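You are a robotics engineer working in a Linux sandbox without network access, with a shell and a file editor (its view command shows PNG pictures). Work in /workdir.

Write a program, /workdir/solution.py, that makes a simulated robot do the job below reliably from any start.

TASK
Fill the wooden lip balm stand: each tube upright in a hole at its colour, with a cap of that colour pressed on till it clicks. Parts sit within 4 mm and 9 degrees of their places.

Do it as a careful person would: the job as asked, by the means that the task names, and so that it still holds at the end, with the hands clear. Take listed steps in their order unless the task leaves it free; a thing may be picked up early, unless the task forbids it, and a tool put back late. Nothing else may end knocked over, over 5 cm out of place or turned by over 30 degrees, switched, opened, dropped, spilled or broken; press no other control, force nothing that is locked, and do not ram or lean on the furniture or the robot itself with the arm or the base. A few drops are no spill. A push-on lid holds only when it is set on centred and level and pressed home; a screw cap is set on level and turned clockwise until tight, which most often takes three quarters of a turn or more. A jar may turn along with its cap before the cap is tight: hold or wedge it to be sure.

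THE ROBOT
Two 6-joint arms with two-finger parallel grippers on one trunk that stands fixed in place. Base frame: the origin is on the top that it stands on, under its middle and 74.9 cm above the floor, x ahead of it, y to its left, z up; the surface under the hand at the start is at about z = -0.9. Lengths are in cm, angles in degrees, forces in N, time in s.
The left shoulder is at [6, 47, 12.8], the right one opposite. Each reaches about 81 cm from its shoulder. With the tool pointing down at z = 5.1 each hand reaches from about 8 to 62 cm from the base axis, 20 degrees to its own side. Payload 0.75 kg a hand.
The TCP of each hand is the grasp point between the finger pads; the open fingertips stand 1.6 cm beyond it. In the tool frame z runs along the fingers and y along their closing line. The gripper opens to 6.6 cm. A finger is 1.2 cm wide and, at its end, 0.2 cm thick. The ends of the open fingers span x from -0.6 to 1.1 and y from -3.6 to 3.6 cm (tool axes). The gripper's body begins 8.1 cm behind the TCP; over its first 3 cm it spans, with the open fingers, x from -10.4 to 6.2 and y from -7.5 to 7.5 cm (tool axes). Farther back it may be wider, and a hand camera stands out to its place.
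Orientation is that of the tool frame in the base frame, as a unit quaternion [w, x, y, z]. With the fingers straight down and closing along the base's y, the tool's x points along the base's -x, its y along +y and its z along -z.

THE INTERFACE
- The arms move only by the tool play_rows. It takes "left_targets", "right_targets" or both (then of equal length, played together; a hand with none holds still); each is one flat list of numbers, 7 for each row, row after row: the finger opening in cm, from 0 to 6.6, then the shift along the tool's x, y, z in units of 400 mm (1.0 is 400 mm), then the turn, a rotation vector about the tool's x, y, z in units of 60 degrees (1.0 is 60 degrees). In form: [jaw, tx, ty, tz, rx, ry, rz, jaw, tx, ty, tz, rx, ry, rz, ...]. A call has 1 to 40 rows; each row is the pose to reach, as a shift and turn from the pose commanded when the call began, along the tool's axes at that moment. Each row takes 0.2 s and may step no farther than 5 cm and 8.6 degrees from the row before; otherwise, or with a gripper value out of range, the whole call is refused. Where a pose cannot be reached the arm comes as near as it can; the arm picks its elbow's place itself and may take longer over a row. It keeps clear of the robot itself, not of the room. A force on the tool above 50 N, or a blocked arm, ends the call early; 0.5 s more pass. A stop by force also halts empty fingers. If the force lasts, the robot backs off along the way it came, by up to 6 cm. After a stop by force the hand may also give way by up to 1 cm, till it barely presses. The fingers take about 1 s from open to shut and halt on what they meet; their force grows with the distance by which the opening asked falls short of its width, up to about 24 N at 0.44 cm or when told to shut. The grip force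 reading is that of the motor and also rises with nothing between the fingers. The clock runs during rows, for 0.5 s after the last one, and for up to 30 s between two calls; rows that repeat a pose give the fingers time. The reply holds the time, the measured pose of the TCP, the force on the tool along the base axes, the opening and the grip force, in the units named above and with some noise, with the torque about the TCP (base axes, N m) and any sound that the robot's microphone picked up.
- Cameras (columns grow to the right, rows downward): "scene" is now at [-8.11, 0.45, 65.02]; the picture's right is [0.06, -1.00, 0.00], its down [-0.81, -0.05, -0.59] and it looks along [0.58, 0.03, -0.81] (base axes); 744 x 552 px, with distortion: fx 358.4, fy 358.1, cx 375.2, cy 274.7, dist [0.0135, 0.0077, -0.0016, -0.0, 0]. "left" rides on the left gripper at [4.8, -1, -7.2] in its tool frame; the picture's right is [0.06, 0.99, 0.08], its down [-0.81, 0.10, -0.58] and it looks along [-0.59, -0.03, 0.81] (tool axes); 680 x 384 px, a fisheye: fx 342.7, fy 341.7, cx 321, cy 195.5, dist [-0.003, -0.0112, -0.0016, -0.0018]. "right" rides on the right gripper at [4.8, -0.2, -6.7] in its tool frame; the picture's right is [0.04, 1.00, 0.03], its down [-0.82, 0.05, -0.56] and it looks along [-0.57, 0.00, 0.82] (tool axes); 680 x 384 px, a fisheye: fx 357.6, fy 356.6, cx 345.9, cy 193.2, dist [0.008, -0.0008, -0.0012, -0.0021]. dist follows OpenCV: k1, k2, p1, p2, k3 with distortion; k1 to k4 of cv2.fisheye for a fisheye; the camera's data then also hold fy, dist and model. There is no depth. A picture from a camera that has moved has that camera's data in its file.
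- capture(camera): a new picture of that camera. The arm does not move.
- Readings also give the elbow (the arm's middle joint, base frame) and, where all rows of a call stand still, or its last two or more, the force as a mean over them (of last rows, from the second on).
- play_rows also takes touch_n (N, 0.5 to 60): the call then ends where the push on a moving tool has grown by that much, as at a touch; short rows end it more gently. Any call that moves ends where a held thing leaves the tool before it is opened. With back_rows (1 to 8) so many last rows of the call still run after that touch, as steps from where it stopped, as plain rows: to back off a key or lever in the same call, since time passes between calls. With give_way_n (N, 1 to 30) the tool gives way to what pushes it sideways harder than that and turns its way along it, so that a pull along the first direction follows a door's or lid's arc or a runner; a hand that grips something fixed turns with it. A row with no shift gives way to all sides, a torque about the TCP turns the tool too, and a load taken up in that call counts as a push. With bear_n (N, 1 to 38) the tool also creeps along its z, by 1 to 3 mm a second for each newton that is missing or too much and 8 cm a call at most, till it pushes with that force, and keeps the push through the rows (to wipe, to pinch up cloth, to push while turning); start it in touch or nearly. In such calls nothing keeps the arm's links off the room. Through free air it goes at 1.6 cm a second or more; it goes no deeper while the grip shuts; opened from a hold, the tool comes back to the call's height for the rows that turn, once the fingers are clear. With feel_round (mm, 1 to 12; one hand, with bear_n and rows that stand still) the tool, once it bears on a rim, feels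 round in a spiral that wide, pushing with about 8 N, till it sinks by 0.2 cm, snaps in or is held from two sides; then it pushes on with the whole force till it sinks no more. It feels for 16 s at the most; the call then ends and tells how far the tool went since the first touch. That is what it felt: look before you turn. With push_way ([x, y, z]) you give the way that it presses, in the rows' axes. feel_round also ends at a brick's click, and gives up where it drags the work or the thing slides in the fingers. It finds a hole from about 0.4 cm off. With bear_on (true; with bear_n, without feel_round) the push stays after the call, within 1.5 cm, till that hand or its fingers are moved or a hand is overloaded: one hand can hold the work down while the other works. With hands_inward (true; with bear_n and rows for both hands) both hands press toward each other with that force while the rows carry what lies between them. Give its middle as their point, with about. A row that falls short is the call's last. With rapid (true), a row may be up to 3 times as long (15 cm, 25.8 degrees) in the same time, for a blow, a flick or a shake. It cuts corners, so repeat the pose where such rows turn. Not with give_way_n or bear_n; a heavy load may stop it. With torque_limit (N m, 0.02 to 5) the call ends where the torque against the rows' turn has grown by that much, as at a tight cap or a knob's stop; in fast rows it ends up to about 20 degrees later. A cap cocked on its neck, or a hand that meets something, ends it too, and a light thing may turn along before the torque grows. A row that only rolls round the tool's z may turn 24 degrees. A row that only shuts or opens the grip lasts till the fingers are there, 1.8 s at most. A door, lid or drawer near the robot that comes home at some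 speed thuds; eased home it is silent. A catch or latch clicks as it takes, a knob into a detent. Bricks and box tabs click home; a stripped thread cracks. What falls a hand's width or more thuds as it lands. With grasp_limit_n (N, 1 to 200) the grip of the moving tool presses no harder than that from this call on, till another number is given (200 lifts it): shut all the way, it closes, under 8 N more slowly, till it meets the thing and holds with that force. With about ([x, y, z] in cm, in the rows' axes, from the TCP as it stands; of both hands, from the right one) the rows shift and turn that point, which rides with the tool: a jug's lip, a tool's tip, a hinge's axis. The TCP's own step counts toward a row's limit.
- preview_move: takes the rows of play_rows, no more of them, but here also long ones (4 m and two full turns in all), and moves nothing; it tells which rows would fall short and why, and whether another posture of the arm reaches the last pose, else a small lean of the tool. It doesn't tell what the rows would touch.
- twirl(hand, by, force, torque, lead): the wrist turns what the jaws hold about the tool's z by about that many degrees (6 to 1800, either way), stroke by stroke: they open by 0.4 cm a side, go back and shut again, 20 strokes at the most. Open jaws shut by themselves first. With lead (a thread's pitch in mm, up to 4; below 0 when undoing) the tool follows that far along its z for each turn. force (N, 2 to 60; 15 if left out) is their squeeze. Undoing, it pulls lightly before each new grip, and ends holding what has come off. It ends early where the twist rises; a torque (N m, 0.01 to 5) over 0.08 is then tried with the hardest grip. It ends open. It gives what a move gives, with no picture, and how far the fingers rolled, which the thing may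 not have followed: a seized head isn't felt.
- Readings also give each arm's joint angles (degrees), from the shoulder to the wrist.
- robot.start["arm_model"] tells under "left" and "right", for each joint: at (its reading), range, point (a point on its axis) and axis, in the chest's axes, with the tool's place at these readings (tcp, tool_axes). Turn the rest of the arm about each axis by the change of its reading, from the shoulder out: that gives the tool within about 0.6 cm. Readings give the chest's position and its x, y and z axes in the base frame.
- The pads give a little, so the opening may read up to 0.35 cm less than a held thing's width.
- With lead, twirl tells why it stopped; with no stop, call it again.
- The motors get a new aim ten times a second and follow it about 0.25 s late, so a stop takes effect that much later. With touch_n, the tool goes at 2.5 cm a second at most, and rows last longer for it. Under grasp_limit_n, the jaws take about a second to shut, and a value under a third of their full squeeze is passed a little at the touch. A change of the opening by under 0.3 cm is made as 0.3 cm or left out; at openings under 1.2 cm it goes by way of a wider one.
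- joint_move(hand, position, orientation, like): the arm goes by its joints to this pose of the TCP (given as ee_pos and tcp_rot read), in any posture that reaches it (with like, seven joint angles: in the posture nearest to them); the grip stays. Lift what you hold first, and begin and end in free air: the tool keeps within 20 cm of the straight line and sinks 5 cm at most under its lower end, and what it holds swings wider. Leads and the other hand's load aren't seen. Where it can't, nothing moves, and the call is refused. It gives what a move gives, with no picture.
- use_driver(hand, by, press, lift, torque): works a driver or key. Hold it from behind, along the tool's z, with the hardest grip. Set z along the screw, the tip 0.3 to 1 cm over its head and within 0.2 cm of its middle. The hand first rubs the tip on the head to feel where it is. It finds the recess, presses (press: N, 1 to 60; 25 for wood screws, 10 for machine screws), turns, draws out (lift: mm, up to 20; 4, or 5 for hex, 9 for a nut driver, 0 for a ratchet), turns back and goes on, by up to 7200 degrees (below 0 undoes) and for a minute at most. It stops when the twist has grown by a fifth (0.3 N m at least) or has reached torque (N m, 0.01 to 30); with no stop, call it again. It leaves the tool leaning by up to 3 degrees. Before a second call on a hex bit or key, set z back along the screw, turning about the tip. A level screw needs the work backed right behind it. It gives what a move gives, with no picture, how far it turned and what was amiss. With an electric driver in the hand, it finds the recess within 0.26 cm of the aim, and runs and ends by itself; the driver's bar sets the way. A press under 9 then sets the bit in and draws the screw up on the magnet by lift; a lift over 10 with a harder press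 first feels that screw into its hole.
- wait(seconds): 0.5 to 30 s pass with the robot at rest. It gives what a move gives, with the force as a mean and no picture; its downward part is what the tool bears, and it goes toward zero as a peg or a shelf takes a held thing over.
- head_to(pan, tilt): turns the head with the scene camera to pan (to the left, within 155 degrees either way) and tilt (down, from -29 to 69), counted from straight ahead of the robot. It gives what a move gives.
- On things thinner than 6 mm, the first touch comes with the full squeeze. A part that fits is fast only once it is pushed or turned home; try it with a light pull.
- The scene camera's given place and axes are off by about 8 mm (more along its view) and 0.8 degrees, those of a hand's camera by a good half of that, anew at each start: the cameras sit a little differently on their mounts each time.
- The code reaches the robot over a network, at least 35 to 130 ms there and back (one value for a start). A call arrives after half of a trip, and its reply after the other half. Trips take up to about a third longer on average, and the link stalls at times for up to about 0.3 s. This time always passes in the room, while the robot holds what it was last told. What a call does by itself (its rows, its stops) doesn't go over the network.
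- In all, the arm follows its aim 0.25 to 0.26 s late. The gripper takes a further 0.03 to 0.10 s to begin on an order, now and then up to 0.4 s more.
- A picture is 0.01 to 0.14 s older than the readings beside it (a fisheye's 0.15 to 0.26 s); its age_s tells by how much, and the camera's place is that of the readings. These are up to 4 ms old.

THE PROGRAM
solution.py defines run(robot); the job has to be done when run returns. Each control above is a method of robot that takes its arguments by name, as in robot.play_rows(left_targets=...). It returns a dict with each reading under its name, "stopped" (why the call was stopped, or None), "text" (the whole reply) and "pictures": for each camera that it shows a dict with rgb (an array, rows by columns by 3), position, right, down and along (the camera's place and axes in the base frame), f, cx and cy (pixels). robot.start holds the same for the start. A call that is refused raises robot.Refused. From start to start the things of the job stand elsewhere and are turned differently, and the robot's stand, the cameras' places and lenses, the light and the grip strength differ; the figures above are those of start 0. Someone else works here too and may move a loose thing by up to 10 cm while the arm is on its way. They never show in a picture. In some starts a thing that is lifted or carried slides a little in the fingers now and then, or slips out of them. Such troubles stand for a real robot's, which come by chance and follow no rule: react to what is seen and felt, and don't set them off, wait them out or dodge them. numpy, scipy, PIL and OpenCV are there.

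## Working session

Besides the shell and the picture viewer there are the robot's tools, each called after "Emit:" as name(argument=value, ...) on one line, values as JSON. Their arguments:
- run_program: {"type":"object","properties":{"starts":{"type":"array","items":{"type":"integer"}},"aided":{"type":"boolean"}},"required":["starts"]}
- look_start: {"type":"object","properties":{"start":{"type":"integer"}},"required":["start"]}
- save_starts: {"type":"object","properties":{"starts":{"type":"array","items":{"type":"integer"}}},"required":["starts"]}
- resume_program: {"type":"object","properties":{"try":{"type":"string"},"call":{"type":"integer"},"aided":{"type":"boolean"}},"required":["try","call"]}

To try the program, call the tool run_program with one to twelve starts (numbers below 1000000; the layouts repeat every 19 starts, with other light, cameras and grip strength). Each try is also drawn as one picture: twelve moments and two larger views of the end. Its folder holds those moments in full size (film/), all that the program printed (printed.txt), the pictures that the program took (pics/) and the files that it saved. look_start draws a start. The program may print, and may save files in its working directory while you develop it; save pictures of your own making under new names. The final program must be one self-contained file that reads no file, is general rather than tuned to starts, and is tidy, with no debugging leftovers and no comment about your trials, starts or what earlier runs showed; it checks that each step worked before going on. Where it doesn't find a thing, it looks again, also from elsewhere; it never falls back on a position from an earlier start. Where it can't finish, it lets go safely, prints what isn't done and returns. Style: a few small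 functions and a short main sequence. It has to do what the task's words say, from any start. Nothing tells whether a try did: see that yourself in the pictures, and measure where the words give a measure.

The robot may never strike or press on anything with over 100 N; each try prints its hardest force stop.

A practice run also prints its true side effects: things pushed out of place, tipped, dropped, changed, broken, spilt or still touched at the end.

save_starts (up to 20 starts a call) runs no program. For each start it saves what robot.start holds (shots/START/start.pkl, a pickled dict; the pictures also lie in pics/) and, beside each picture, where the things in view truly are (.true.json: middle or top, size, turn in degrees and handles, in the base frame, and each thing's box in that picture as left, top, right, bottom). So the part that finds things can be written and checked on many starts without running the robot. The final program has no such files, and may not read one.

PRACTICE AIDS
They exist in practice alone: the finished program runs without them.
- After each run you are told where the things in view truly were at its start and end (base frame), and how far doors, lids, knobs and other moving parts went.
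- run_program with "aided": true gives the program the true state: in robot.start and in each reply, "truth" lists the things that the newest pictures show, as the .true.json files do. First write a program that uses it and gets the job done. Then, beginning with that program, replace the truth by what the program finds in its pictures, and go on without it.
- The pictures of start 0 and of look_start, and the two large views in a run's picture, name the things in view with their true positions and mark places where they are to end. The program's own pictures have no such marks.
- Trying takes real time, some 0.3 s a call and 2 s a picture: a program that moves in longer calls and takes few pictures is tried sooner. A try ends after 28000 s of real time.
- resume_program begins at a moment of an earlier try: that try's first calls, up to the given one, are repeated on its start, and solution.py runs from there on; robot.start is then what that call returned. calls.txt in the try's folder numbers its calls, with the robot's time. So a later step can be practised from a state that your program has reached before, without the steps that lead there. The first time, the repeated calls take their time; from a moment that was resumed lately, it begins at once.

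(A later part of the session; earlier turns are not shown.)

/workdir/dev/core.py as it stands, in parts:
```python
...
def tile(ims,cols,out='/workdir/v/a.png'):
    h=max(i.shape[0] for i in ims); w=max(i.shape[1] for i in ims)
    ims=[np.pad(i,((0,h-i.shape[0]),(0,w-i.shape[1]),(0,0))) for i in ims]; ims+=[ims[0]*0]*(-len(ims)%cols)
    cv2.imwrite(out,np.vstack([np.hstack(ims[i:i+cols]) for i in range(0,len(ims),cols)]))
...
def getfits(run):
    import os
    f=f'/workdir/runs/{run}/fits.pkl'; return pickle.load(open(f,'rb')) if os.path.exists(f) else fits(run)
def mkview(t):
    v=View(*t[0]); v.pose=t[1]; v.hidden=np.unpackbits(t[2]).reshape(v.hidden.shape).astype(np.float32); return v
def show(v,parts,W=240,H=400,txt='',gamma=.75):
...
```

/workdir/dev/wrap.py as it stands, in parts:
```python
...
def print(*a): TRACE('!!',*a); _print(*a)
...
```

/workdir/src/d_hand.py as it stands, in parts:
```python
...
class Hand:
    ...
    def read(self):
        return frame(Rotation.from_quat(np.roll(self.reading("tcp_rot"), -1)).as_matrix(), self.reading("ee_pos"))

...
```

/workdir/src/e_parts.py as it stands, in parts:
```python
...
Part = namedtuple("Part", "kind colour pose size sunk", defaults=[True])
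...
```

```bash
cd /workdir && ls -la runs/009_start0 | head -20; du -sh runs/009*; df -h . | tail -1; cut -c1-200 runs/009_start0/trace.txt
```

```text
total 67576
drwxr-xr-x  4 agent agent     4096 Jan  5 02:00 .
drwxr-xr-x 17 agent agent     4096 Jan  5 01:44 ..
-rw-r--r--  1 agent agent    16754 Jan  1  1970 calls.txt
drwxr-xr-x  2 agent agent     4096 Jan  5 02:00 film
-rw-r--r--  1 agent agent  1222487 Jan  1  1970 film.png
-rw-r--r--  1 agent agent 67849065 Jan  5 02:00 log.pkl
drwxr-xr-x  2 agent agent    20480 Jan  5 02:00 pics
-rw-r--r--  1 agent agent      293 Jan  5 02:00 printed.txt
-rw-r--r--  1 agent agent    47566 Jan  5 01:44 solution.py
-rw-r--r--  1 agent agent    13129 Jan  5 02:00 trace.txt
132M	runs/009_start0
204M	runs/009_start1
147M	runs/009_start2
122M	runs/009_start3
147M	runs/009_start4
135M	runs/009_start5
/dev/vda        252G  2.6G   79G   4% /
3 mount True
4 edges 334 0.9921006062823641
6 edges 353 0.9921106765412411
8 edges 365 0.998733416604514
10 edges 358 1.0029639818683775
13 mount True
14 edges 296 0.9935309249293505
16 edges 332 0.9947391159229663
18 edges 353 1.000975317579047
20 edges 359 1.0033282916067936
22 ===== tube 0
23 loose RRrrVVvvLLllMMmm
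23 plan 0.07 [-49.  16. 108. -14.  45.  50.] [-59.  30.  86.  -0.  49.   1.]
25 recognise tube rose [-0.08  0.09  0.28] [0.59]
27 close [27.81 16.75  7.2 ] [0.69 0.62]
32 gripped 1.41 [-0.24 -0.1  -1.07]
35 !! tube 1: stopped in row 5 (left hand): the held thing left the tool; the commanded pose is now the measured one
37 ===== tube 0
38 loose RrrrVVvvLLllMMmm
38 plan 0.07 [-31.  10. 116. -15.  44.  54.] [-59.  30.  86.  -0.  49.   1.]
40 recognise tube rose [-0.12  0.06  0.01] [0.58]
42 close [32.44 26.87  6.97] [0.46 0.55]
47 gripped 1.42 [-0.23  0.01 -1.13]
52 sight [0.07 0.   1.35] [-0.06 -0.09 -0.07] [0.61 0.28] [0.64 0.46] [0.63 1.  ]
56 sight [-0.    0.05  0.56] [0.02 0.02 0.03] [0.79 0.25] [0.66 0.46] [0.5 0.8]
68 check [ 0.01  0.   -0.   -0.02 -0.84  0.  ] [0.93]
70 ===== tube 1
71 loose rrrVVvvLLllMMmm
71 plan 0.29 [-52.  28.  98. -17.  46.  64.] [-54.  33.  79.  -2.  54.   7.]
73 recognise cap rose [ 0.62 -0.2   0.  ] [0.36]
75 close [28.87 11.21  2.01] [0.3  0.38]
75 !! tube 2: the part is gone
77 ===== tube 1
78 loose rrrVVvvLLllMMmm
78 plan 0.46 [ 35.  39.  85.  36.  44. -79.] [62. 45. 62. -2. 43.  3.]
80 recognise cap rose [-0.19  0.29 -0.16] [0.44]
82 close [ 42.11 -11.53   2.04] [1.   0.44]
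85 gripped 1.59 [-0.01 -0.06  0.59]
90 sight [-0.24 -0.02  1.87] [-0.08 -0.03 -0.03] [ 0.8  -0.12] [0.56 0.56] [1. 1.]
95 sight [ 0.08 -0.01  0.65] [ 0.06  0.03 -0.  ] [-0.99  0.1 ] [0.64 0.5 ] [0.6  0.73]
103 stalled [0.11 0.07 0.04] [-0.7 -0.7  4.4]
106 sight [ 0.14 -0.01  0.7 ] [ 0.06  0.   -0.05] [-1.03  1.24] [0.6  0.42] [0.67 0.73]
113 sight [-0.01  0.12  0.66] [-0.09  0.02  0.07] [-0.87  0.18] [0.6  0.56] [0.67 0.7 ]
113 stalled [-0.01  0.12  0.66] [0.2 1.9 0.5]
116 sight [0.1  0.11 1.5 ] [ 0.01 -0.01 -0.03] [0.75 0.46] [0.58 0.56] [1. 1.]
120 sight [ 0.1  -0.03  0.9 ] [ 0.07 -0.    0.05] [-0.23  1.01] [0.62 0.48] [0.7  0.87]
120 stalled [ 0.1  -0.03  0.9 ] [0.  0.8 1.2]
123 sight [-0.22 -0.18  1.11] [-0.04 -0.02 -0.05] [ 0.56 -0.4 ] [0.58 0.52] [0.7 1. ]
126 sight [0.03 0.15 1.23] [-0.04 -0.01  0.  ] [-0.28 -1.28] [0.56 0.58] [1. 1.]
126 stalled [0.03 0.15 1.23] [0.2 0.6 0. ]
127 !! tube 2: the cap does not go in
140 ===== tube 1
141 loose rrrVVvvLLllMMmm
141 plan 0.51 [  34.   17.  121.   46.   41. -106.] [62. 45. 62. -2. 43.  3.]
143 recognise cap rose [-0.21  0.25 -0.04] [0.54]
145 close [ 27.3  -20.74   2.1 ] [1.   0.58]
148 gripped 1.61 [ 0.02 -0.06  0.54]
153 sight [-0.02 -0.19  1.08] [ 0.07 -0.01 -0.02] [-0.63 -0.03] [0.64 0.46] [0.67 1.  ]
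158 sight [ 0.02 -0.01  0.4 ] [ 0.02  0.01 -0.01] [-1.2   0.37] [0.62 0.46] [0.47 0.6 ]
167 stalled [0.04 0.07 0.04] [-1.9 -3.8  9.7]
170 sight [ 0.06 -0.2   0.58] [ 0.02 -0.02  0.01] [ 0.01 -0.11] [0.66 0.44] [0.53 0.77]
175 sight [-0.06  0.05  0.69] [ 0.   -0.03 -0.03] [ 0.05 -0.2 ] [0.64 0.46] [0.67 0.73]
178 stalled [ 0.09 -0.02  0.48] [-0.2  0.4  0.6]
181 sight [-0.02  0.02  1.51] [0.01 0.02 0.01] [0.69 0.88] [0.66 0.5 ] [1. 1.]
186 sight [-0.04  0.04  0.64] [-0.    0.01 -0.06] [0.31 0.52] [0.64 0.44] [0.63 0.7 ]
189 stalled [ 0.12 -0.05  0.09] [ 0.2 -0.6  1.4]
192 sight [0.05 0.01 1.01] [-0.02 -0.    0.07] [-0.13 -0.94] [0.64 0.5 ] [0.77 1.  ]
197 sight [-0.04  0.01  0.75] [-0.    0.01 -0.02] [ 0.23 -0.76] [0.64 0.48] [0.67 0.8 ]
197 stalled [-0.04  0.01  0.75] [0.8 1.6 0.6]
198 !! tube 2: the cap does not go in
207 ===== tube 2
208 loose rrrVVvvLLllMMmm
208 plan 0.1 [-44.  10. 116. -16.  44.  57.] [-62.  38.  74.   1.  53.  -2.]
210 recognise tube violet [-0.03 -0.02 -0.16] [0.49]
212 close [27.34 21.33  6.8 ] [0.44 0.51]
217 gripped 1.42 [-0.33 -0.02 -1.07]
222 sight [0.21 0.19 1.43] [-0.08  0.05 -0.14] [-0.25 -0.33] [0.69 0.46] [0.67 1.  ]
226 sight [ 0.05 -0.02  0.58] [-0.   -0.03  0.06] [ 0.45 -0.16] [0.73 0.46] [0.53 0.8 ]
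240 check [ 0.02 -0.    0.04 -0.23  0.06 -0.  ] [0.94]
242 ===== tube 3
243 loose rrrVvvLLllMMmm
243 plan 0.14 [-34.   3. 126. -25.  43.  73.] [-54.  39.  73.  -9.  50.  25.]
245 recognise tube violet [ 0.02  0.07 -0.09] [0.51]
247 close [26.77 26.2   6.93] [0.51 0.51]
252 gripped 1.42 [-0.4   0.07 -1.01]
257 sight [0.25 0.07 1.02] [-0.1  -0.07  0.07] [1.43 0.05] [0.68 0.47] [0.6 1. ]
260 sight [0.04 0.03 0.65] [ 0.12 -0.06  0.05] [ 2.2  -0.25] [0.73 0.41] [0.57 0.63]
274 check [ 0.02 -0.02  0.01 -0.1   0.01 -0.  ] [0.92]
276 ===== tube 4
277 loose rrrrvvLLllMMmm
277 plan 0.14 [-37.  20. 106. -30.  42.  73.] [-61.  41.  71.  -8.  44.  19.]
279 recognise tube lime [-0.04  0.03  0.05] [0.73]
281 close [33.54 17.4   7.08] [0.82 0.73]
286 gripped 1.41 [-0.63 -0.07 -1.01]
291 sight [-0.11 -0.05  1.17] [-0.03 -0.11  0.06] [ 1.44 -0.13] [0.68 0.47] [0.7 1. ]
295 sight [-0.04 -0.02  0.48] [-0.03 -0.03  0.03] [ 1.23 -0.32] [0.66 0.46] [0.57 0.73]
307 check [ 0.03 -0.01  0.02 -0.25 -0.21 -0.  ] [0.93]
309 ===== tube 5
310 loose rrrvvLllMMmm
310 plan 0.16 [-31.  15. 113. -32.  43.  81.] [-56.  44.  65. -11.  47.  24.]
312 recognise tube lime [-0.01  0.02 -0.01] [0.46]
314 close [33.09 22.05  6.95] [0.76 0.48]
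319 gripped 1.43 [-0.63 -0.01 -0.88]
324 sight [-0.02  0.07  1.11] [-0.07 -0.18 -0.03] [2.55 0.02] [0.68 0.45] [0.67 1.  ]
328 sight [-0.05 -0.03  0.66] [-0.01 -0.    0.03] [ 0.26 -0.32] [0.69 0.45] [0.57 0.83]
333 stalled [0.03 0.   0.09] [-0.5  0.3  1.5]
336 sight [ 0.11 -0.01  1.4 ] [-0.    0.01  0.03] [-0.47  0.02] [0.68 0.42] [0.77 1.  ]
341 sight [-0.02  0.    0.48] [ 0.02  0.02 -0.01] [ 0.06 -0.15] [0.7  0.43] [0.53 0.7 ]
349 stalled [ 0.1  -0.12  0.08] [-1.   1.9  9.3]
352 sight [ 0.   -0.06  1.18] [-0.    0.04 -0.01] [-0.58 -0.2 ] [0.73 0.44] [0.7 1. ]
357 sight [ 0.05 -0.02  0.67] [-0.01  0.   -0.01] [-0.71  0.07] [0.71 0.41] [0.6  0.83]
365 stalled [ 0.1  -0.13  0.16] [0.  0.3 0.7]
368 sight [-0.24 -0.05  1.29] [ 0.03 -0.01 -0.  ] [-0.05 -0.06] [0.72 0.44] [0.7 1. ]
371 sight [-0.02 -0.03  1.1 ] [ 0.   -0.    0.03] [-0.56 -0.14] [0.73 0.43] [0.67 1.  ]
371 stalled [-0.02 -0.03  1.1 ] [0.5 0.1 0.4]
372 !! tube 6: the tube does not go in
381 ===== tube 5
382 loose rrrrvvLllMMmm
382 plan 0.16 [-31.  15. 112. -32.  44.  81.] [-56.  44.  65. -11.  47.  24.]
384 recognise tube lime [-0.19 -0.04  0.06] [0.55]
386 close [33.14 22.04  7.01] [0.79 0.58]
391 gripped 1.42 [-0.66 -0.08 -0.9 ]
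396 sight [-0.15  0.19  0.87] [-0.02 -0.08 -0.03] [ 1.49 -0.99] [0.71 0.4 ] [0.57 1.  ]
399 sight [-0.08 -0.04  0.6 ] [-0.02 -0.    0.06] [ 1.67 -0.98] [0.67 0.42] [0.57 0.77]
414 check [ 0.06 -0.02  0.04  0.7  -0.24 -0.  ] [0.94]
416 ===== tube 6
417 loose rrrvvllMMmm
417 plan 0.27 [-11.   8. 124. -40.  50. 106.] [-63.  46.  63.  -9.  41.  18.]
419 recognise tube mango [ 0.05 -0.15  0.05] [0.39]
421 close [31.99 31.66  7.02] [0.86 0.41]
426 gripped 1.42 [-0.83 -0.05 -0.87]
431 sight [-0.01  0.44  0.36] [-0.   -0.1  -0.05] [ 1.78 -1.33] [0.65 0.44] [0.23 0.77]
435 sight [-0.03 -0.06  0.6 ] [ 0.03 -0.01 -0.01] [1.93 0.09] [0.63 0.47] [0.6 0.8]
449 check [-0.03  0.    0.04 -0.15  0.41  0.  ] [0.99]
451 ===== tube 7
452 loose rrrvvllMmm
452 plan 0.45 [-11.   5. 130. -43.  57. 122.] [-58.  48.  63. -17.  37.  28.]
454 recognise tube mango [ 0.08 -0.24 -0.09] [0.48]
456 close [26.25 30.97  6.96] [0.89 0.48]
462 gripped 1.42 [-1.08 -0.07 -0.75]
467 sight [-0.17  0.19  0.74] [ 0.03 -0.08 -0.05] [ 1.55 -0.95] [0.72 0.44] [0.6  0.93]
471 sight [-0.1   0.03  0.54] [-0.02  0.01 -0.02] [ 1.22 -0.28] [0.7  0.45] [0.57 0.73]
487 check [ 0.04 -0.04  0.04 -0.17 -0.54 -0.  ] [0.85]
489 ===== cap 0
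490 loose rrrvvllmm
490 plan 0.27 [-52.  28.  98. -17.  45.  64.] [-59.  29.  84.  -0.  52.   1.]
492 recognise cap rose [ 0.67 -0.18  0.01] [0.32]
494 close [28.91 11.24  2.07] [0.32 0.34]
494 !! cap 1: the part is gone
496 ===== cap 0
497 loose rrrrvvllmm
497 plan 0.47 [-65.  45.  64.  20.  63. -73.] [-59.  26.  89.  -0.  45.   1.]
499 recognise cap rose [ 1.4   0.24 -0.16] [0.5]
501 close [35.76  1.99  4.38] [0.6  0.44]
504 !! cap 1: the fingers are blocked
506 ===== cap 0
507 loose rrrvvllmm
507 plan 0.35 [ 36.  40.  82.  28.  46. -71.] [67. 43. 63. -4. 49.  8.]
509 recognise cap rose [-0.27  0.31 -0.03] [0.94]
511 close [ 42.   -11.38   2.02] [0.98 0.94]
515 gripped 1.61 [-0.04 -0.    0.44]
520 sight [-0.23 -0.05  1.6 ] [ 0.04  0.01 -0.01] [-0.89  1.31] [0.56 0.4 ] [0.92 0.89]
524 sight [-0.03  0.03  0.57] [0.02 0.01 0.06] [-0.96  0.4 ] [0.58 0.42] [0.79 0.77]
536 press 6 [-1.1  0.4  7.3] [ 0.05  0.02 -0.13] False
537 press 10 [-0.6  0.9 11.5] [-0.01  0.1  -0.27] True
541 check [ 0.05  0.05 -0.03  0.07  0.31 -0.  ] [0.98]
543 ===== cap 2
544 loose rrrvvllmm
544 plan 0.29 [ 33.  30.  97.  24.  45. -73.] [63. 38. 70. -2. 52.  4.]
546 recognise cap violet [-0.31  0.27 -0.09] [0.98]
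548 close [ 38.78 -18.6    2.  ] [1. 1.]
552 gripped 1.59 [ 0.   -0.13  0.51]
557 sight [-0.   -0.3   1.48] [ 0.1   0.04 -0.05] [0.63 1.88] [0.58 0.54] [0.75 0.9 ]
561 sight [ 0.04 -0.    0.59] [-0.03 -0.02  0.01] [0.37 1.9 ] [0.54 0.5 ] [0.65 0.79]
572 press 6 [-1.4 -1.9  9.5] [ 0.01 -0.03 -0.16] False
573 press 10 [-1.2 -0.6 12.2] [ 0.02  0.06 -0.15] False
574 press 14 [-0.3 -0.1 16. ] [ 0.05  0.09 -0.17] False
575 press 18 [-1.4 -2.1 22.4] [ 0.02  0.05 -0.31] True
579 check [ 0.07  0.05 -0.09  0.4   0.11  0.  ] [1.]
581 ===== cap 3
582 loose rrvllmm
582 plan 0.38 [ 21.  26. 105.  34.  45. -93.] [62. 41. 67. -9. 49. 21.]
584 recognise cap violet [-0.25  0.31  0.01] [0.98]
586 close [ 39.34 -25.31   2.05] [1.   0.96]
590 gripped 1.59 [-0.03  0.04  0.36]
595 sight [-0.06 -0.18  1.1 ] [-0.01  0.   -0.01] [-0.33  1.86] [0.56 0.4 ] [0.8  0.94]
599 sight [-0.01  0.01  0.43] [ 0.02 -0.01  0.02] [-1.61  1.49] [0.5  0.44] [0.69 0.79]
605 press 6 [-0.7  0.9  5.7] [ 0.02  0.01 -0.14] False
606 press 10 [-1.5 -2.  12.7] [ 0.    0.04 -0.17] False
607 press 14 [-1.7 -0.6 16.5] [ 0.04  0.1  -0.19] False
608 press 18 [-1.2 -1.2 19.6] [-0.01  0.13 -0.28] True
612 check [ 0.02  0.01 -0.04  0.2   0.24 -0.  ] [0.94]
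614 ===== cap 4
615 loose rrllmm
615 plan 0.26 [ 20.  23. 106.  18.  43. -67.] [60. 34. 76. -0. 55.  0.]
617 recognise cap lime [0.02 0.17 0.02] [1.]
619 close [ 40.5  -29.64   2.05] [0.98 1.  ]
623 gripped 1.61 [ 0.14 -0.    0.37]
628 sight [ 0.09 -0.09  1.31] [0.01 0.02 0.02] [-0.15  1.26] [0.56 0.48] [0.79 0.86]
632 sight [ 0.01 -0.07  0.61] [ 0.04 -0.    0.02] [0.94 1.51] [0.5  0.52] [0.62 0.85]
643 press 6 [ 0.9  1.8 10.7] [ 0.01 -0.06 -0.19] False
644 press 10 [-0.2 -0.6 14.4] [ 0.   -0.09 -0.22] False
645 press 14 [ 0.  -0.5 15.3] [-0.03 -0.06 -0.22] False
646 press 18 [-0.3  1.4 18.3] [ 0.02 -0.09 -0.32] True
650 check [ 0.03 -0.04 -0.05  0.43  0.04  0.  ] [0.98]
652 ===== cap 5
653 loose rrlmm
653 plan 0.31 [ 11.  17. 117.  28.  41. -85.] [56. 36. 73.  2. 51. -5.]
655 recognise cap lime [-0.18  0.19  0.01] [1.]
657 close [ 37.4  -34.24   2.05] [1. 1.]
661 gripped 1.59 [ 0.09 -0.12  0.51]
666 sight [ 0.11 -0.22  1.01] [0.04 0.   0.  ] [0.16 0.98] [0.6  0.46] [0.72 0.94]
670 sight [0.05 0.05 0.68] [-0.01  0.03 -0.01] [ 0.51 -0.37] [0.6  0.46] [0.7  0.94]
682 press 6 [-0.1 -0.7  7.9] [ 0.    0.   -0.14] False
683 press 10 [-0.7 -0.7 13.8] [ 0.04  0.09 -0.17] True
687 check [ 0.01 -0.01 -0.07  0.26  0.01  0.  ] [1.]
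689 ===== cap 6
690 loose rrmm
690 plan 0.27 [ 66.  25. 103. -17.  44.  63.] [56. 27. 86.  1. 52. -4.]
692 recognise cap mango [-0.09  0.05  0.07] [1.]
694 close [ 25.62 -12.     2.06] [0.98 1.  ]
698 gripped 1.59 [ 0.16 -0.    0.44]
703 sight [-0.2  -0.12  1.46] [ 0.07 -0.02  0.14] [0.8  0.16] [0.56 0.54] [0.75 0.96]
707 sight [-0.02  0.03  0.65] [ 0.03  0.02 -0.01] [0.38 1.09] [0.5  0.58] [0.65 0.94]
716 press 6 [-0.5  0.   9.2] [-0.06 -0.03 -0.09] False
717 press 10 [-0.4 -0.8 12.2] [-0.07  0.06 -0.1 ] False
718 press 14 [ 0.6 -0.7 16. ] [-0.02  0.01 -0.2 ] True
722 check [ 0.08  0.04 -0.07  0.25  0.09  0.  ] [1.]
724 ===== cap 7
725 loose rrm
725 plan 0.28 [ 29.  19. 113.  20.  43. -75.] [52. 33. 77.  3. 55. -9.]
727 recognise cap mango [-0.26  0.18 -0.01] [0.94]
729 close [ 33.86 -26.06   2.02] [1.   0.94]
733 gripped 1.59 [0.1  0.04 0.47]
738 sight [-0.05 -0.12  1.38] [ 0.1  -0.02 -0.05] [-0.26  0.77] [0.58 0.42] [0.79 0.97]
742 sight [0.02 0.07 0.65] [-0.07  0.02  0.02] [ 0.3  -0.03] [0.5  0.42] [0.72 0.96]
751 stalled [0.18 0.19 0.02] [ 0.5  0.1 10.3]
754 sight [-0.01 -0.07  1.  ] [-0.01 -0.03 -0.02] [-0.73  0.12] [0.52 0.42] [0.72 0.97]
758 sight [-0.06 -0.    0.66] [ 0.01  0.04 -0.01] [0.25 0.07] [0.46 0.42] [0.7  0.97]
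760 stalled [-0.04  0.08  0.4 ] [ 0.7 -0.3  0.4]
763 sight [0.11 0.12 1.36] [-0.02  0.    0.06] [-0.11 -0.96] [0.58 0.42] [0.85 0.97]
768 sight [ 0.04 -0.02  0.66] [-0.01 -0.01 -0.05] [-0.46 -0.53] [0.46 0.4 ] [0.72 0.97]
779 press 6 [0.5 1.3 9.9] [-0.01 -0.04 -0.15] False
780 press 10 [ 0.8  0.6 12.4] [-0.05 -0.05 -0.16] False
781 press 14 [ 1.4  0.7 14.3] [-0.09 -0.06 -0.18] False
782 press 18 [ 0.1  0.4 18.3] [-0.15 -0.13 -0.29] True
786 check [ 0.06 -0.03 -0.05  0.18  0.04  0.  ] [0.98]
788 !! done 14
```

View /workdir/runs/009_start0/film.png

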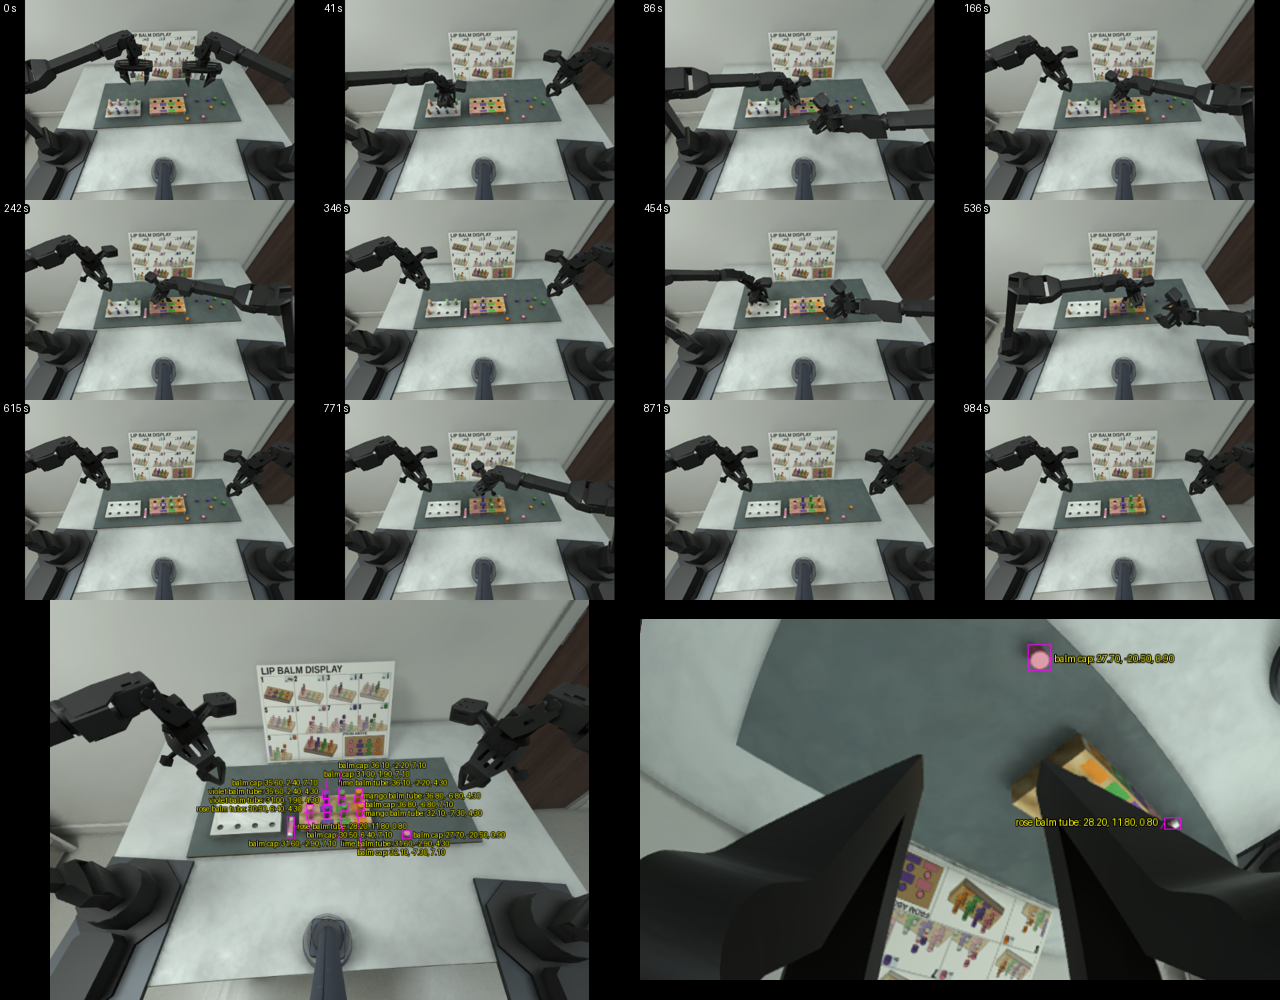

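```bash
cd /workdir; for s in 2 3; do echo "#### $s"; grep -v -E "sight|press|stalled" runs/009_start$s/trace.txt | cut -c1-150 | head -70; done
```

```text
#### 2
3 mount True
4 edges 325 0.9809957375743222
6 edges 329 0.9637944980090684
8 edges 350 0.9614395842688124
10 edges 368 0.9636225103161552
13 mount True
14 edges 337 0.9824608398975854
16 edges 336 0.9618537577167046
18 edges 344 0.9638429976553796
20 edges 360 0.9652755221965643
22 ===== tube 0
23 loose RRrrVVvvLLllMMmm
23 plan 0.08 [-45.  20. 104. -15.  46.  54.] [-65.  36.  77.   2.  52.  -6.]
25 recognise tube mango [-0.06 -0.13 -0.06] [0.39]
27 close [30.65 16.61  6.77] [0.68 0.41]
32 gripped 1.34 [-0.32 -0.   -1.18]
57 check [ 0.03 -0.04 -0.   -0.45 -0.74  0.  ] [0.92]
59 ===== tube 1
60 loose RRrrVVvvLLllMmm
60 plan 0.13 [-38.  13. 114. -24.  42.  68.] [-57.  37.  77.  -8.  47.  22.]
62 recognise tube mango [ 0.07 -1.28 -0.12] [0.17]
62 !! tube 2: the part is gone
64 ===== tube 1
65 loose RRrrVVvvLLllMmm
65 plan 0.12 [-38.  13. 115. -24.  43.  68.] [-57.  37.  77.  -8.  47.  22.]
67 recognise tube mango [-0.15 -0.11 -0.07] [0.3]
67 !! tube 2: the part is gone
69 ===== tube 1
70 loose RRrrVVvvLLllMmm
70 plan 0.38 [ 12.  12. 123.  29.  44. -99.] [64. 41. 66. -8. 54. 22.]
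72 recognise cap mango [-0.08  0.5  -0.06] [1.]
74 close [ 32.84 -33.85   2.03] [0.98 1.  ]
80 gripped 1.55 [0.02 0.11 0.42]
83 !! tube 2: stopped in row 13 (right hand): the held thing left the tool; the commanded pose is now the measured one
85 ===== tube 2
86 loose RRrrVVvvLLllMmm
86 plan 0.14 [-31.   8. 121. -25.  44.  76.] [-65.  41.  69.  -5.  50.  13.]
88 recognise tube lime [-0.18  0.03 -0.03] [0.3]
88 !! tube 3: the part is gone
90 ===== tube 2
91 loose RRrrVVvvLLllMmm
91 plan 0.18 [-37.   3. 126. -26.  46.  85.] [-65.  41.  69.  -5.  50.  13.]
93 recognise tube lime [-0.21 -0.01 -0.05] [0.31]
95 close [23.92 25.21  6.79] [0.77 0.32]
101 gripped 1.34 [-0.42 -0.03 -1.05]
123 check [ 0.04 -0.01  0.03 -0.03 -0.35  0.  ] [0.96]
125 ===== tube 3
126 loose RRrrVVvvLllMmm
126 plan 0.17 [-28.   7. 123. -34.  42.  86.] [-59.  42.  70.  -9.  45.  21.]
128 recognise tube lime [-0.25 -0.    0.02] [0.27]
128 !! tube 4: the part is gone
130 ===== tube 3
131 loose RRrrVVvvLllMmm
131 plan 0.3 [ 38.  35.  86.  15.  50. -61.] [60. 37. 72. -5. 57. 17.]
133 recognise cap lime [-0.38  0.35 -0.12] [1.]
135 close [ 39.65 -14.65   2.03] [1. 1.]
139 gripped 1.53 [-0.02  0.01  0.4 ]
200 !! tube 4: the cap does not go in
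211 ===== tube 3
212 loose RRrrVVvvLllMmm
212 plan 0.32 [ 35.  15. 118.  19.  40. -70.] [60. 37. 72. -5. 57. 17.]
214 recognise cap lime [-0.02  0.25 -0.09] [0.96]
216 close [ 30.49 -24.7    2.09] [1.   0.94]
219 gripped 1.53 [ 0.14 -0.14  0.55]
224 !! tube 4: the cap or its seat cannot be made out
236 ===== tube 4
237 loose RRrrVVvvLllMmm
237 plan 0.23 [-44.  26.  98. -30.  48.  80.] [-66.  47.  61.  -5.  48.  12.]
239 recognise tube rose [-0.31 -0.12  0.03] [0.27]
239 !! tube 5: the part is gone
#### 3
3 mount True
4 edges 306 1.0010707914275023
6 edges 350 1.0032059418630288
8 edges 363 0.9998680136117639
10 edges 342 1.0030248578635221
13 mount True
14 edges 328 1.004479693219212
16 edges 324 1.0013148264710052
18 edges 326 1.0044124732540094
20 edges 355 1.0054633992541855
22 ===== tube 0
23 loose RRrrVVvvLLllMMmm
23 plan 0.07 [-36.   8. 118. -17.  46.  65.] [-58.  25.  94.  -1.  46.   3.]
25 recognise tube rose [-0.09 -0.02 -0.04] [0.37]
27 close [28.9  25.24  7.02] [0.72 0.39]
32 gripped 1.4 [-0.22 -0.09 -1.17]
88 check [-0.    0.02 -0.01  0.17 -0.88 -0.  ] [0.87]
90 ===== tube 1
91 loose RrrVVvvLLllMMmm
91 plan 0.14 [-24.  11. 115. -16.  46.  62.] [-49.  31.  84. -12.  54.  47.]
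93 recognise tube rose [-0.02  0.17 -0.21] [0.3]
93 !! tube 2: the part is gone
95 ===== tube 1
96 loose RrrVVvvLLllMMmm
96 plan 0.14 [-24.  11. 115. -16.  46.  62.] [-49.  31.  84. -12.  54.  47.]
98 recognise tube rose [ 0.54 -1.68  0.04] [0.24]
98 !! tube 2: the part is gone
100 ===== tube 1
101 loose RrrVVvvLLllMMmm
101 plan 0.55 [  49.   20.  119.   58.   34. -104.] [ 61.  48.  59.  13.  40. -22.]
103 recognise cap rose [ 0.02  0.11 -0.04] [0.2]
103 !! tube 2: the part is gone
105 ===== tube 2
106 loose RrrVVvvLLllMMmm
106 plan 0.09 [-43.  13. 112. -15.  45.  57.] [-59.  32.  84.  -5.  50.  19.]
108 recognise tube violet [-0.16 -0.1  -0.16] [0.17]
108 !! tube 3: the part is gone
110 ===== tube 2
111 loose RrrVVvvLLllMMmm
111 plan 0.13 [-17.   1. 126. -19.  50.  85.] [-59.  32.  84.  -5.  50.  19.]
113 recognise tube violet [-1.35 -1.25 -0.17] [0.15]
113 !! tube 3: the part is gone
115 ===== tube 2
116 loose RrrVVvvLLllMMmm
116 plan 0.09 [-43.  13. 112. -15.  45.  57.] [-59.  32.  84.  -5.  50.  19.]
118 recognise tube violet [-0.15 -0.05 -0.05] [0.28]
118 !! tube 3: the part is gone
120 ===== tube 3
121 loose RrrVVvvLLllMMmm
121 plan 0.11 [-17.   1. 126. -19.  50.  85.] [-56.  36.  77.  -1.  52.   5.]
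123 recognise tube violet [-1.33 -1.18 -0.06] [0.14]
123 !! tube 4: the part is gone
125 ===== tube 3
126 loose RrrVVvvLLllMMmm
126 plan 0.41 [  46.   11.  129.   50.   34. -100.] [62. 42. 68. -1. 40.  3.]
128 recognise cap violet [-0.14  0.19 -0.16] [0.48]
130 close [ 20.75 -18.78   1.91] [1.   0.48]
135 gripped 1.6 [-0.02 -0.09  0.55]
140 !! tube 4: the cap or its seat cannot be made out
150 ===== tube 3
151 loose RrrVVvvLLllMMmm
151 plan 0.43 [  40.   12.  125.   37.   44. -107.] [62. 44. 62. -1. 49.  2.]
153 recognise cap violet [-0.22  0.26 -0.05] [0.72]
155 close [ 21.94 -21.95   1.99] [1.   0.68]
160 gripped 1.6 [-0.01  0.11  0.46]
208 !! tube 4: the cap does not go in
219 ===== tube 4
220 loose RrrVVvvLLllMMmm
220 plan 0.07 [-35.  19. 105. -23.  46.  70.] [-64.  36.  78.   2.  46.  -5.]
222 recognise tube lime [-0.11 -0.1  -0.18] [0.25]
```

```bash
cd /workdir && cat > dev/t13.py <<'E'
exec(open('/workdir/dev/core.py').read())
for r in sys.argv[1:]:
    t=time.time(); F=getfits(r); print(r,len(F),time.time()-t)
E
(python dev/t13.py 009_start0 009_start1 009_start2 & python dev/t13.py 009_start3 009_start4 009_start5; wait); grep -n "" runs/009_start5/trace.txt | sed -n '/cap 0/,$p' | grep -v press| cut -c1-150 | head -70
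```

```text
009_start3 88 27.509400606155396
009_start4 101 28.014591217041016
009_start5 99 28.17368483543396
009_start0 112 29.958773136138916
009_start1 139 38.91653347015381
009_start2 106 31.281903505325317
87:321 ===== cap 0
88:322 loose rrrrvvllmm
89:322 plan 0.43 [-66.  43.  68.  21.  62. -74.] [-59.  23.  93.  -0.  44.   1.]
90:324 recognise cap rose [ 1.73 -0.01 -0.08] [0.44]
91:326 close [34.68  2.52  5.06] [0.5  0.48]
92:331 !! cap 1: the grip missed
93:340 ===== cap 0
94:341 loose rrrrvvllmm
95:341 plan 0.4 [-69.  40.  72.  16.  63. -75.] [-59.  26.  88.  -0.  51.   1.]
96:343 recognise cap rose [ 0.88  0.05 -0.22] [0.52]
97:345 close [29.35  2.95  4.71] [0.64 0.6 ]
98:349 gripped 1.46 [ 0.1  -0.    0.58]
99:354 sight [-0.24  0.51  1.6 ] [ 0.26 -0.04 -0.01] [ 0.71 -0.86] [0.12 0.02] [0.41 0.89]
100:354 sight [-0.32  0.88  3.33] [ 0.14  0.11 -1.78] [-17.03  28.24] [0.02 0.  ] [0.42 0.89]
101:354 !! cap 1: the cap or its seat cannot be made out
102:360 ===== cap 0
103:361 loose rrrvvvllmm
104:361 plan 0.39 [ 81.  24. 111. -44.  41.  99.] [68. 42. 65. -6. 43. 12.]
105:363 recognise cap rose [-0.28 -0.09  0.04] [0.98]
106:365 close [ 20.65 -11.11   2.02] [1.   0.98]
107:368 gripped 1.64 [ 0.15 -0.05  0.58]
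108:373 sight [-0.52  0.2   1.18] [-0.15  0.04  0.06] [ 1.48 -0.26] [0.6  0.56] [0.87 0.87]
109:378 sight [0.09 0.01 0.63] [-0.   -0.02 -0.02] [-0.73  0.77] [0.64 0.58] [0.79 0.85]
112:399 check [ 0.04  0.06 -0.03  0.77 -0.02 -0.  ] [0.86]
113:401 ===== cap 1
114:402 loose rrvvvllmm
115:402 plan 0.77 [ 56.  17. 121. -48.  34.  95.] [63. 46. 60. -2. 45.  4.]
116:404 recognise cap rose [-0.16 -0.15  0.07] [0.98]
117:406 close [ 32.47 -23.14   2.06] [1.   0.98]
118:410 gripped 1.65 [ 0.03 -0.06  0.42]
119:415 sight [ 0.44 -0.1   0.94] [-0.2   0.01  0.18] [-0.49 -0.69] [0.54 0.44] [0.82 0.87]
120:419 sight [ 0.01 -0.03  0.4 ] [ 0.08  0.   -0.02] [0.25 0.35] [0.56 0.42] [0.7  0.77]
123:436 check [-0.04 -0.   -0.06  0.27 -0.21  0.  ] [0.98]
124:438 ===== cap 2
125:439 loose rvvvllmm
126:439 plan 0.26 [-72.  35.  87.   4.  43. -15.] [-63.  32.  78.   1.  55.  -3.]
127:441 recognise cap violet [ 0.3  -0.4   0.01] [0.48]
128:443 close [22.35  1.12  1.83] [0.3 0.5]
129:443 !! cap 3: the part is gone
130:445 ===== cap 2
131:446 loose rvvvllmm
132:446 plan 0.37 [  29.    8.  128.   28.   47. -111.] [66. 39. 68. -3. 53.  7.]
133:448 recognise cap violet [-0.2  -0.04 -0.03] [0.98]
134:450 close [ 24.22 -29.06   1.97] [1.   0.98]
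135:454 gripped 1.63 [0.01 0.03 0.5 ]
136:459 sight [ 0.11 -0.41  0.89] [ 0.04 -0.   -0.02] [0.03 1.49] [0.58 0.54] [0.08 0.11]
137:459 sight [ 0.11 -0.46  0.88] [ 0.06 -0.   -0.02] [0.99 4.13] [0.58 0.52] [0.08 0.13]
138:459 !! cap 3: the cap or its seat cannot be made out
139:467 ===== cap 2
140:468 loose rvvvllmm
141:468 plan 0.38 [   7.    6.  131.   27.   49. -117.] [66. 39. 68. -3. 53.  7.]
142:470 recognise cap violet [-0.2  -0.13 -0.05] [0.96]
143:472 close [ 27.35 -37.64   1.98] [1.   0.98]
144:475 gripped 1.65 [ 0.11 -0.1   0.53]
145:480 sight [-0.17 -0.3   0.75] [0.07 0.03 0.  ] [2.11 2.59] [0.64 0.58] [0.13 0.01]
146:480 sight [-0.21 -0.28  0.75] [0.07 0.03 0.01] [2.26 2.74] [0.64 0.6 ] [0.15 0.01]
147:480 !! cap 3: the cap or its seat cannot be made out
148:491 ===== cap 3
149:492 loose rvvvllmm
150:492 plan 0.28 [-72.  35.  87.   4.  43. -15.] [-58.  37.  70.  -1.  58.   2.]
151:494 recognise cap violet [ 0.31 -0.39 -0.  ] [0.42]
152:496 close [22.33  1.12  1.84] [0.36 0.46]
153:500 gripped 1.48 [ 0.1  -0.08  0.46]
154:505 sight [0.01 0.29 1.79] [ 0.05  0.08 -0.15] [ 3.32 -0.58] [0.16 0.42] [0.13 0.76]
155:505 sight [0.03 0.14 1.96] [-0.17  0.03 -0.3 ] [-13.16  16.96] [0.18 0.16] [0.13 0.76]
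156:505 !! cap 4: the cap or its seat cannot be made out
157:515 ===== cap 3
158:516 loose rvvvllmm
159:516 plan 0.41 [  29.    8.  128.   28.   47. -111.] [61. 43. 62. -0. 55.  1.]
160:518 recognise cap violet [-0.12 -0.1  -0.08] [1.]
```

```bash
cd /workdir && cat > dev/t7.py <<'E'
exec(open('/workdir/dev/core.py').read())
# t7.py run:call,call ... 
ims=[]
for a in sys.argv[1:]:
    r,c=a.split(':'); c=list(map(int,c.split(',')))
    for i,V,P,D,R,O in getfits(r):
        if i in c:
            for t in V: ims.append(show(mkview(t),[Part(*p) for p in O],240,330,txt=f'{r[-1]}:{i}'))
tile(ims,6)
E
python dev/t7.py 009_start2:25,27,62,67,88,128,239 009_start3:25,93,98,103,108,113,118,128,222 009_start0:419; ls runs/009_start3/pics | head -40 | tr '\n' ' '; head -30 runs/009_start3/calls.txt
```

```text
000_left.json 000_left.png 000_right.json 000_right.png 000_scene.json 000_scene.png 004_right.json 004_right.png 005_right.json 005_right.png 007_right.json 007_right.png 010_right.json 010_right.png 012_right.json 012_right.png 016_left.json 016_left.png 017_left.json 017_left.png 020_left.json 020_left.png 022_left.json 022_left.png 025_left.json 025_left.png 027_scene.json 027_scene.png 028_scene.json 028_scene.png 030_left.json 030_left.png 033_left.json 033_left.png 044_left.json 044_left.png 045_right.json 045_right.png 048_left.json 048_left.png 1 3.9 s play_rows
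2 6.5 s play_rows
3 6.5 s capture
4 6.7 s capture
5 10.1 s play_rows
6 10.1 s capture
7 13.0 s play_rows
8 13.1 s capture
9 15.5 s play_rows
10 15.6 s capture
11 18.8 s play_rows
12 21.8 s play_rows
13 21.9 s capture
14 22.0 s capture
15 25.2 s play_rows
16 25.3 s capture
17 28.1 s play_rows
18 28.1 s capture
19 30.6 s play_rows
20 30.7 s capture
21 33.9 s play_rows
22 34.0 s capture
23 34.1 s capture
24 38.0 s play_rows
25 38.1 s capture
26 39.9 s play_rows
27 40.0 s capture
28 40.9 s play_rows
29 41.7 s play_rows
30 42.4 s play_rows
```

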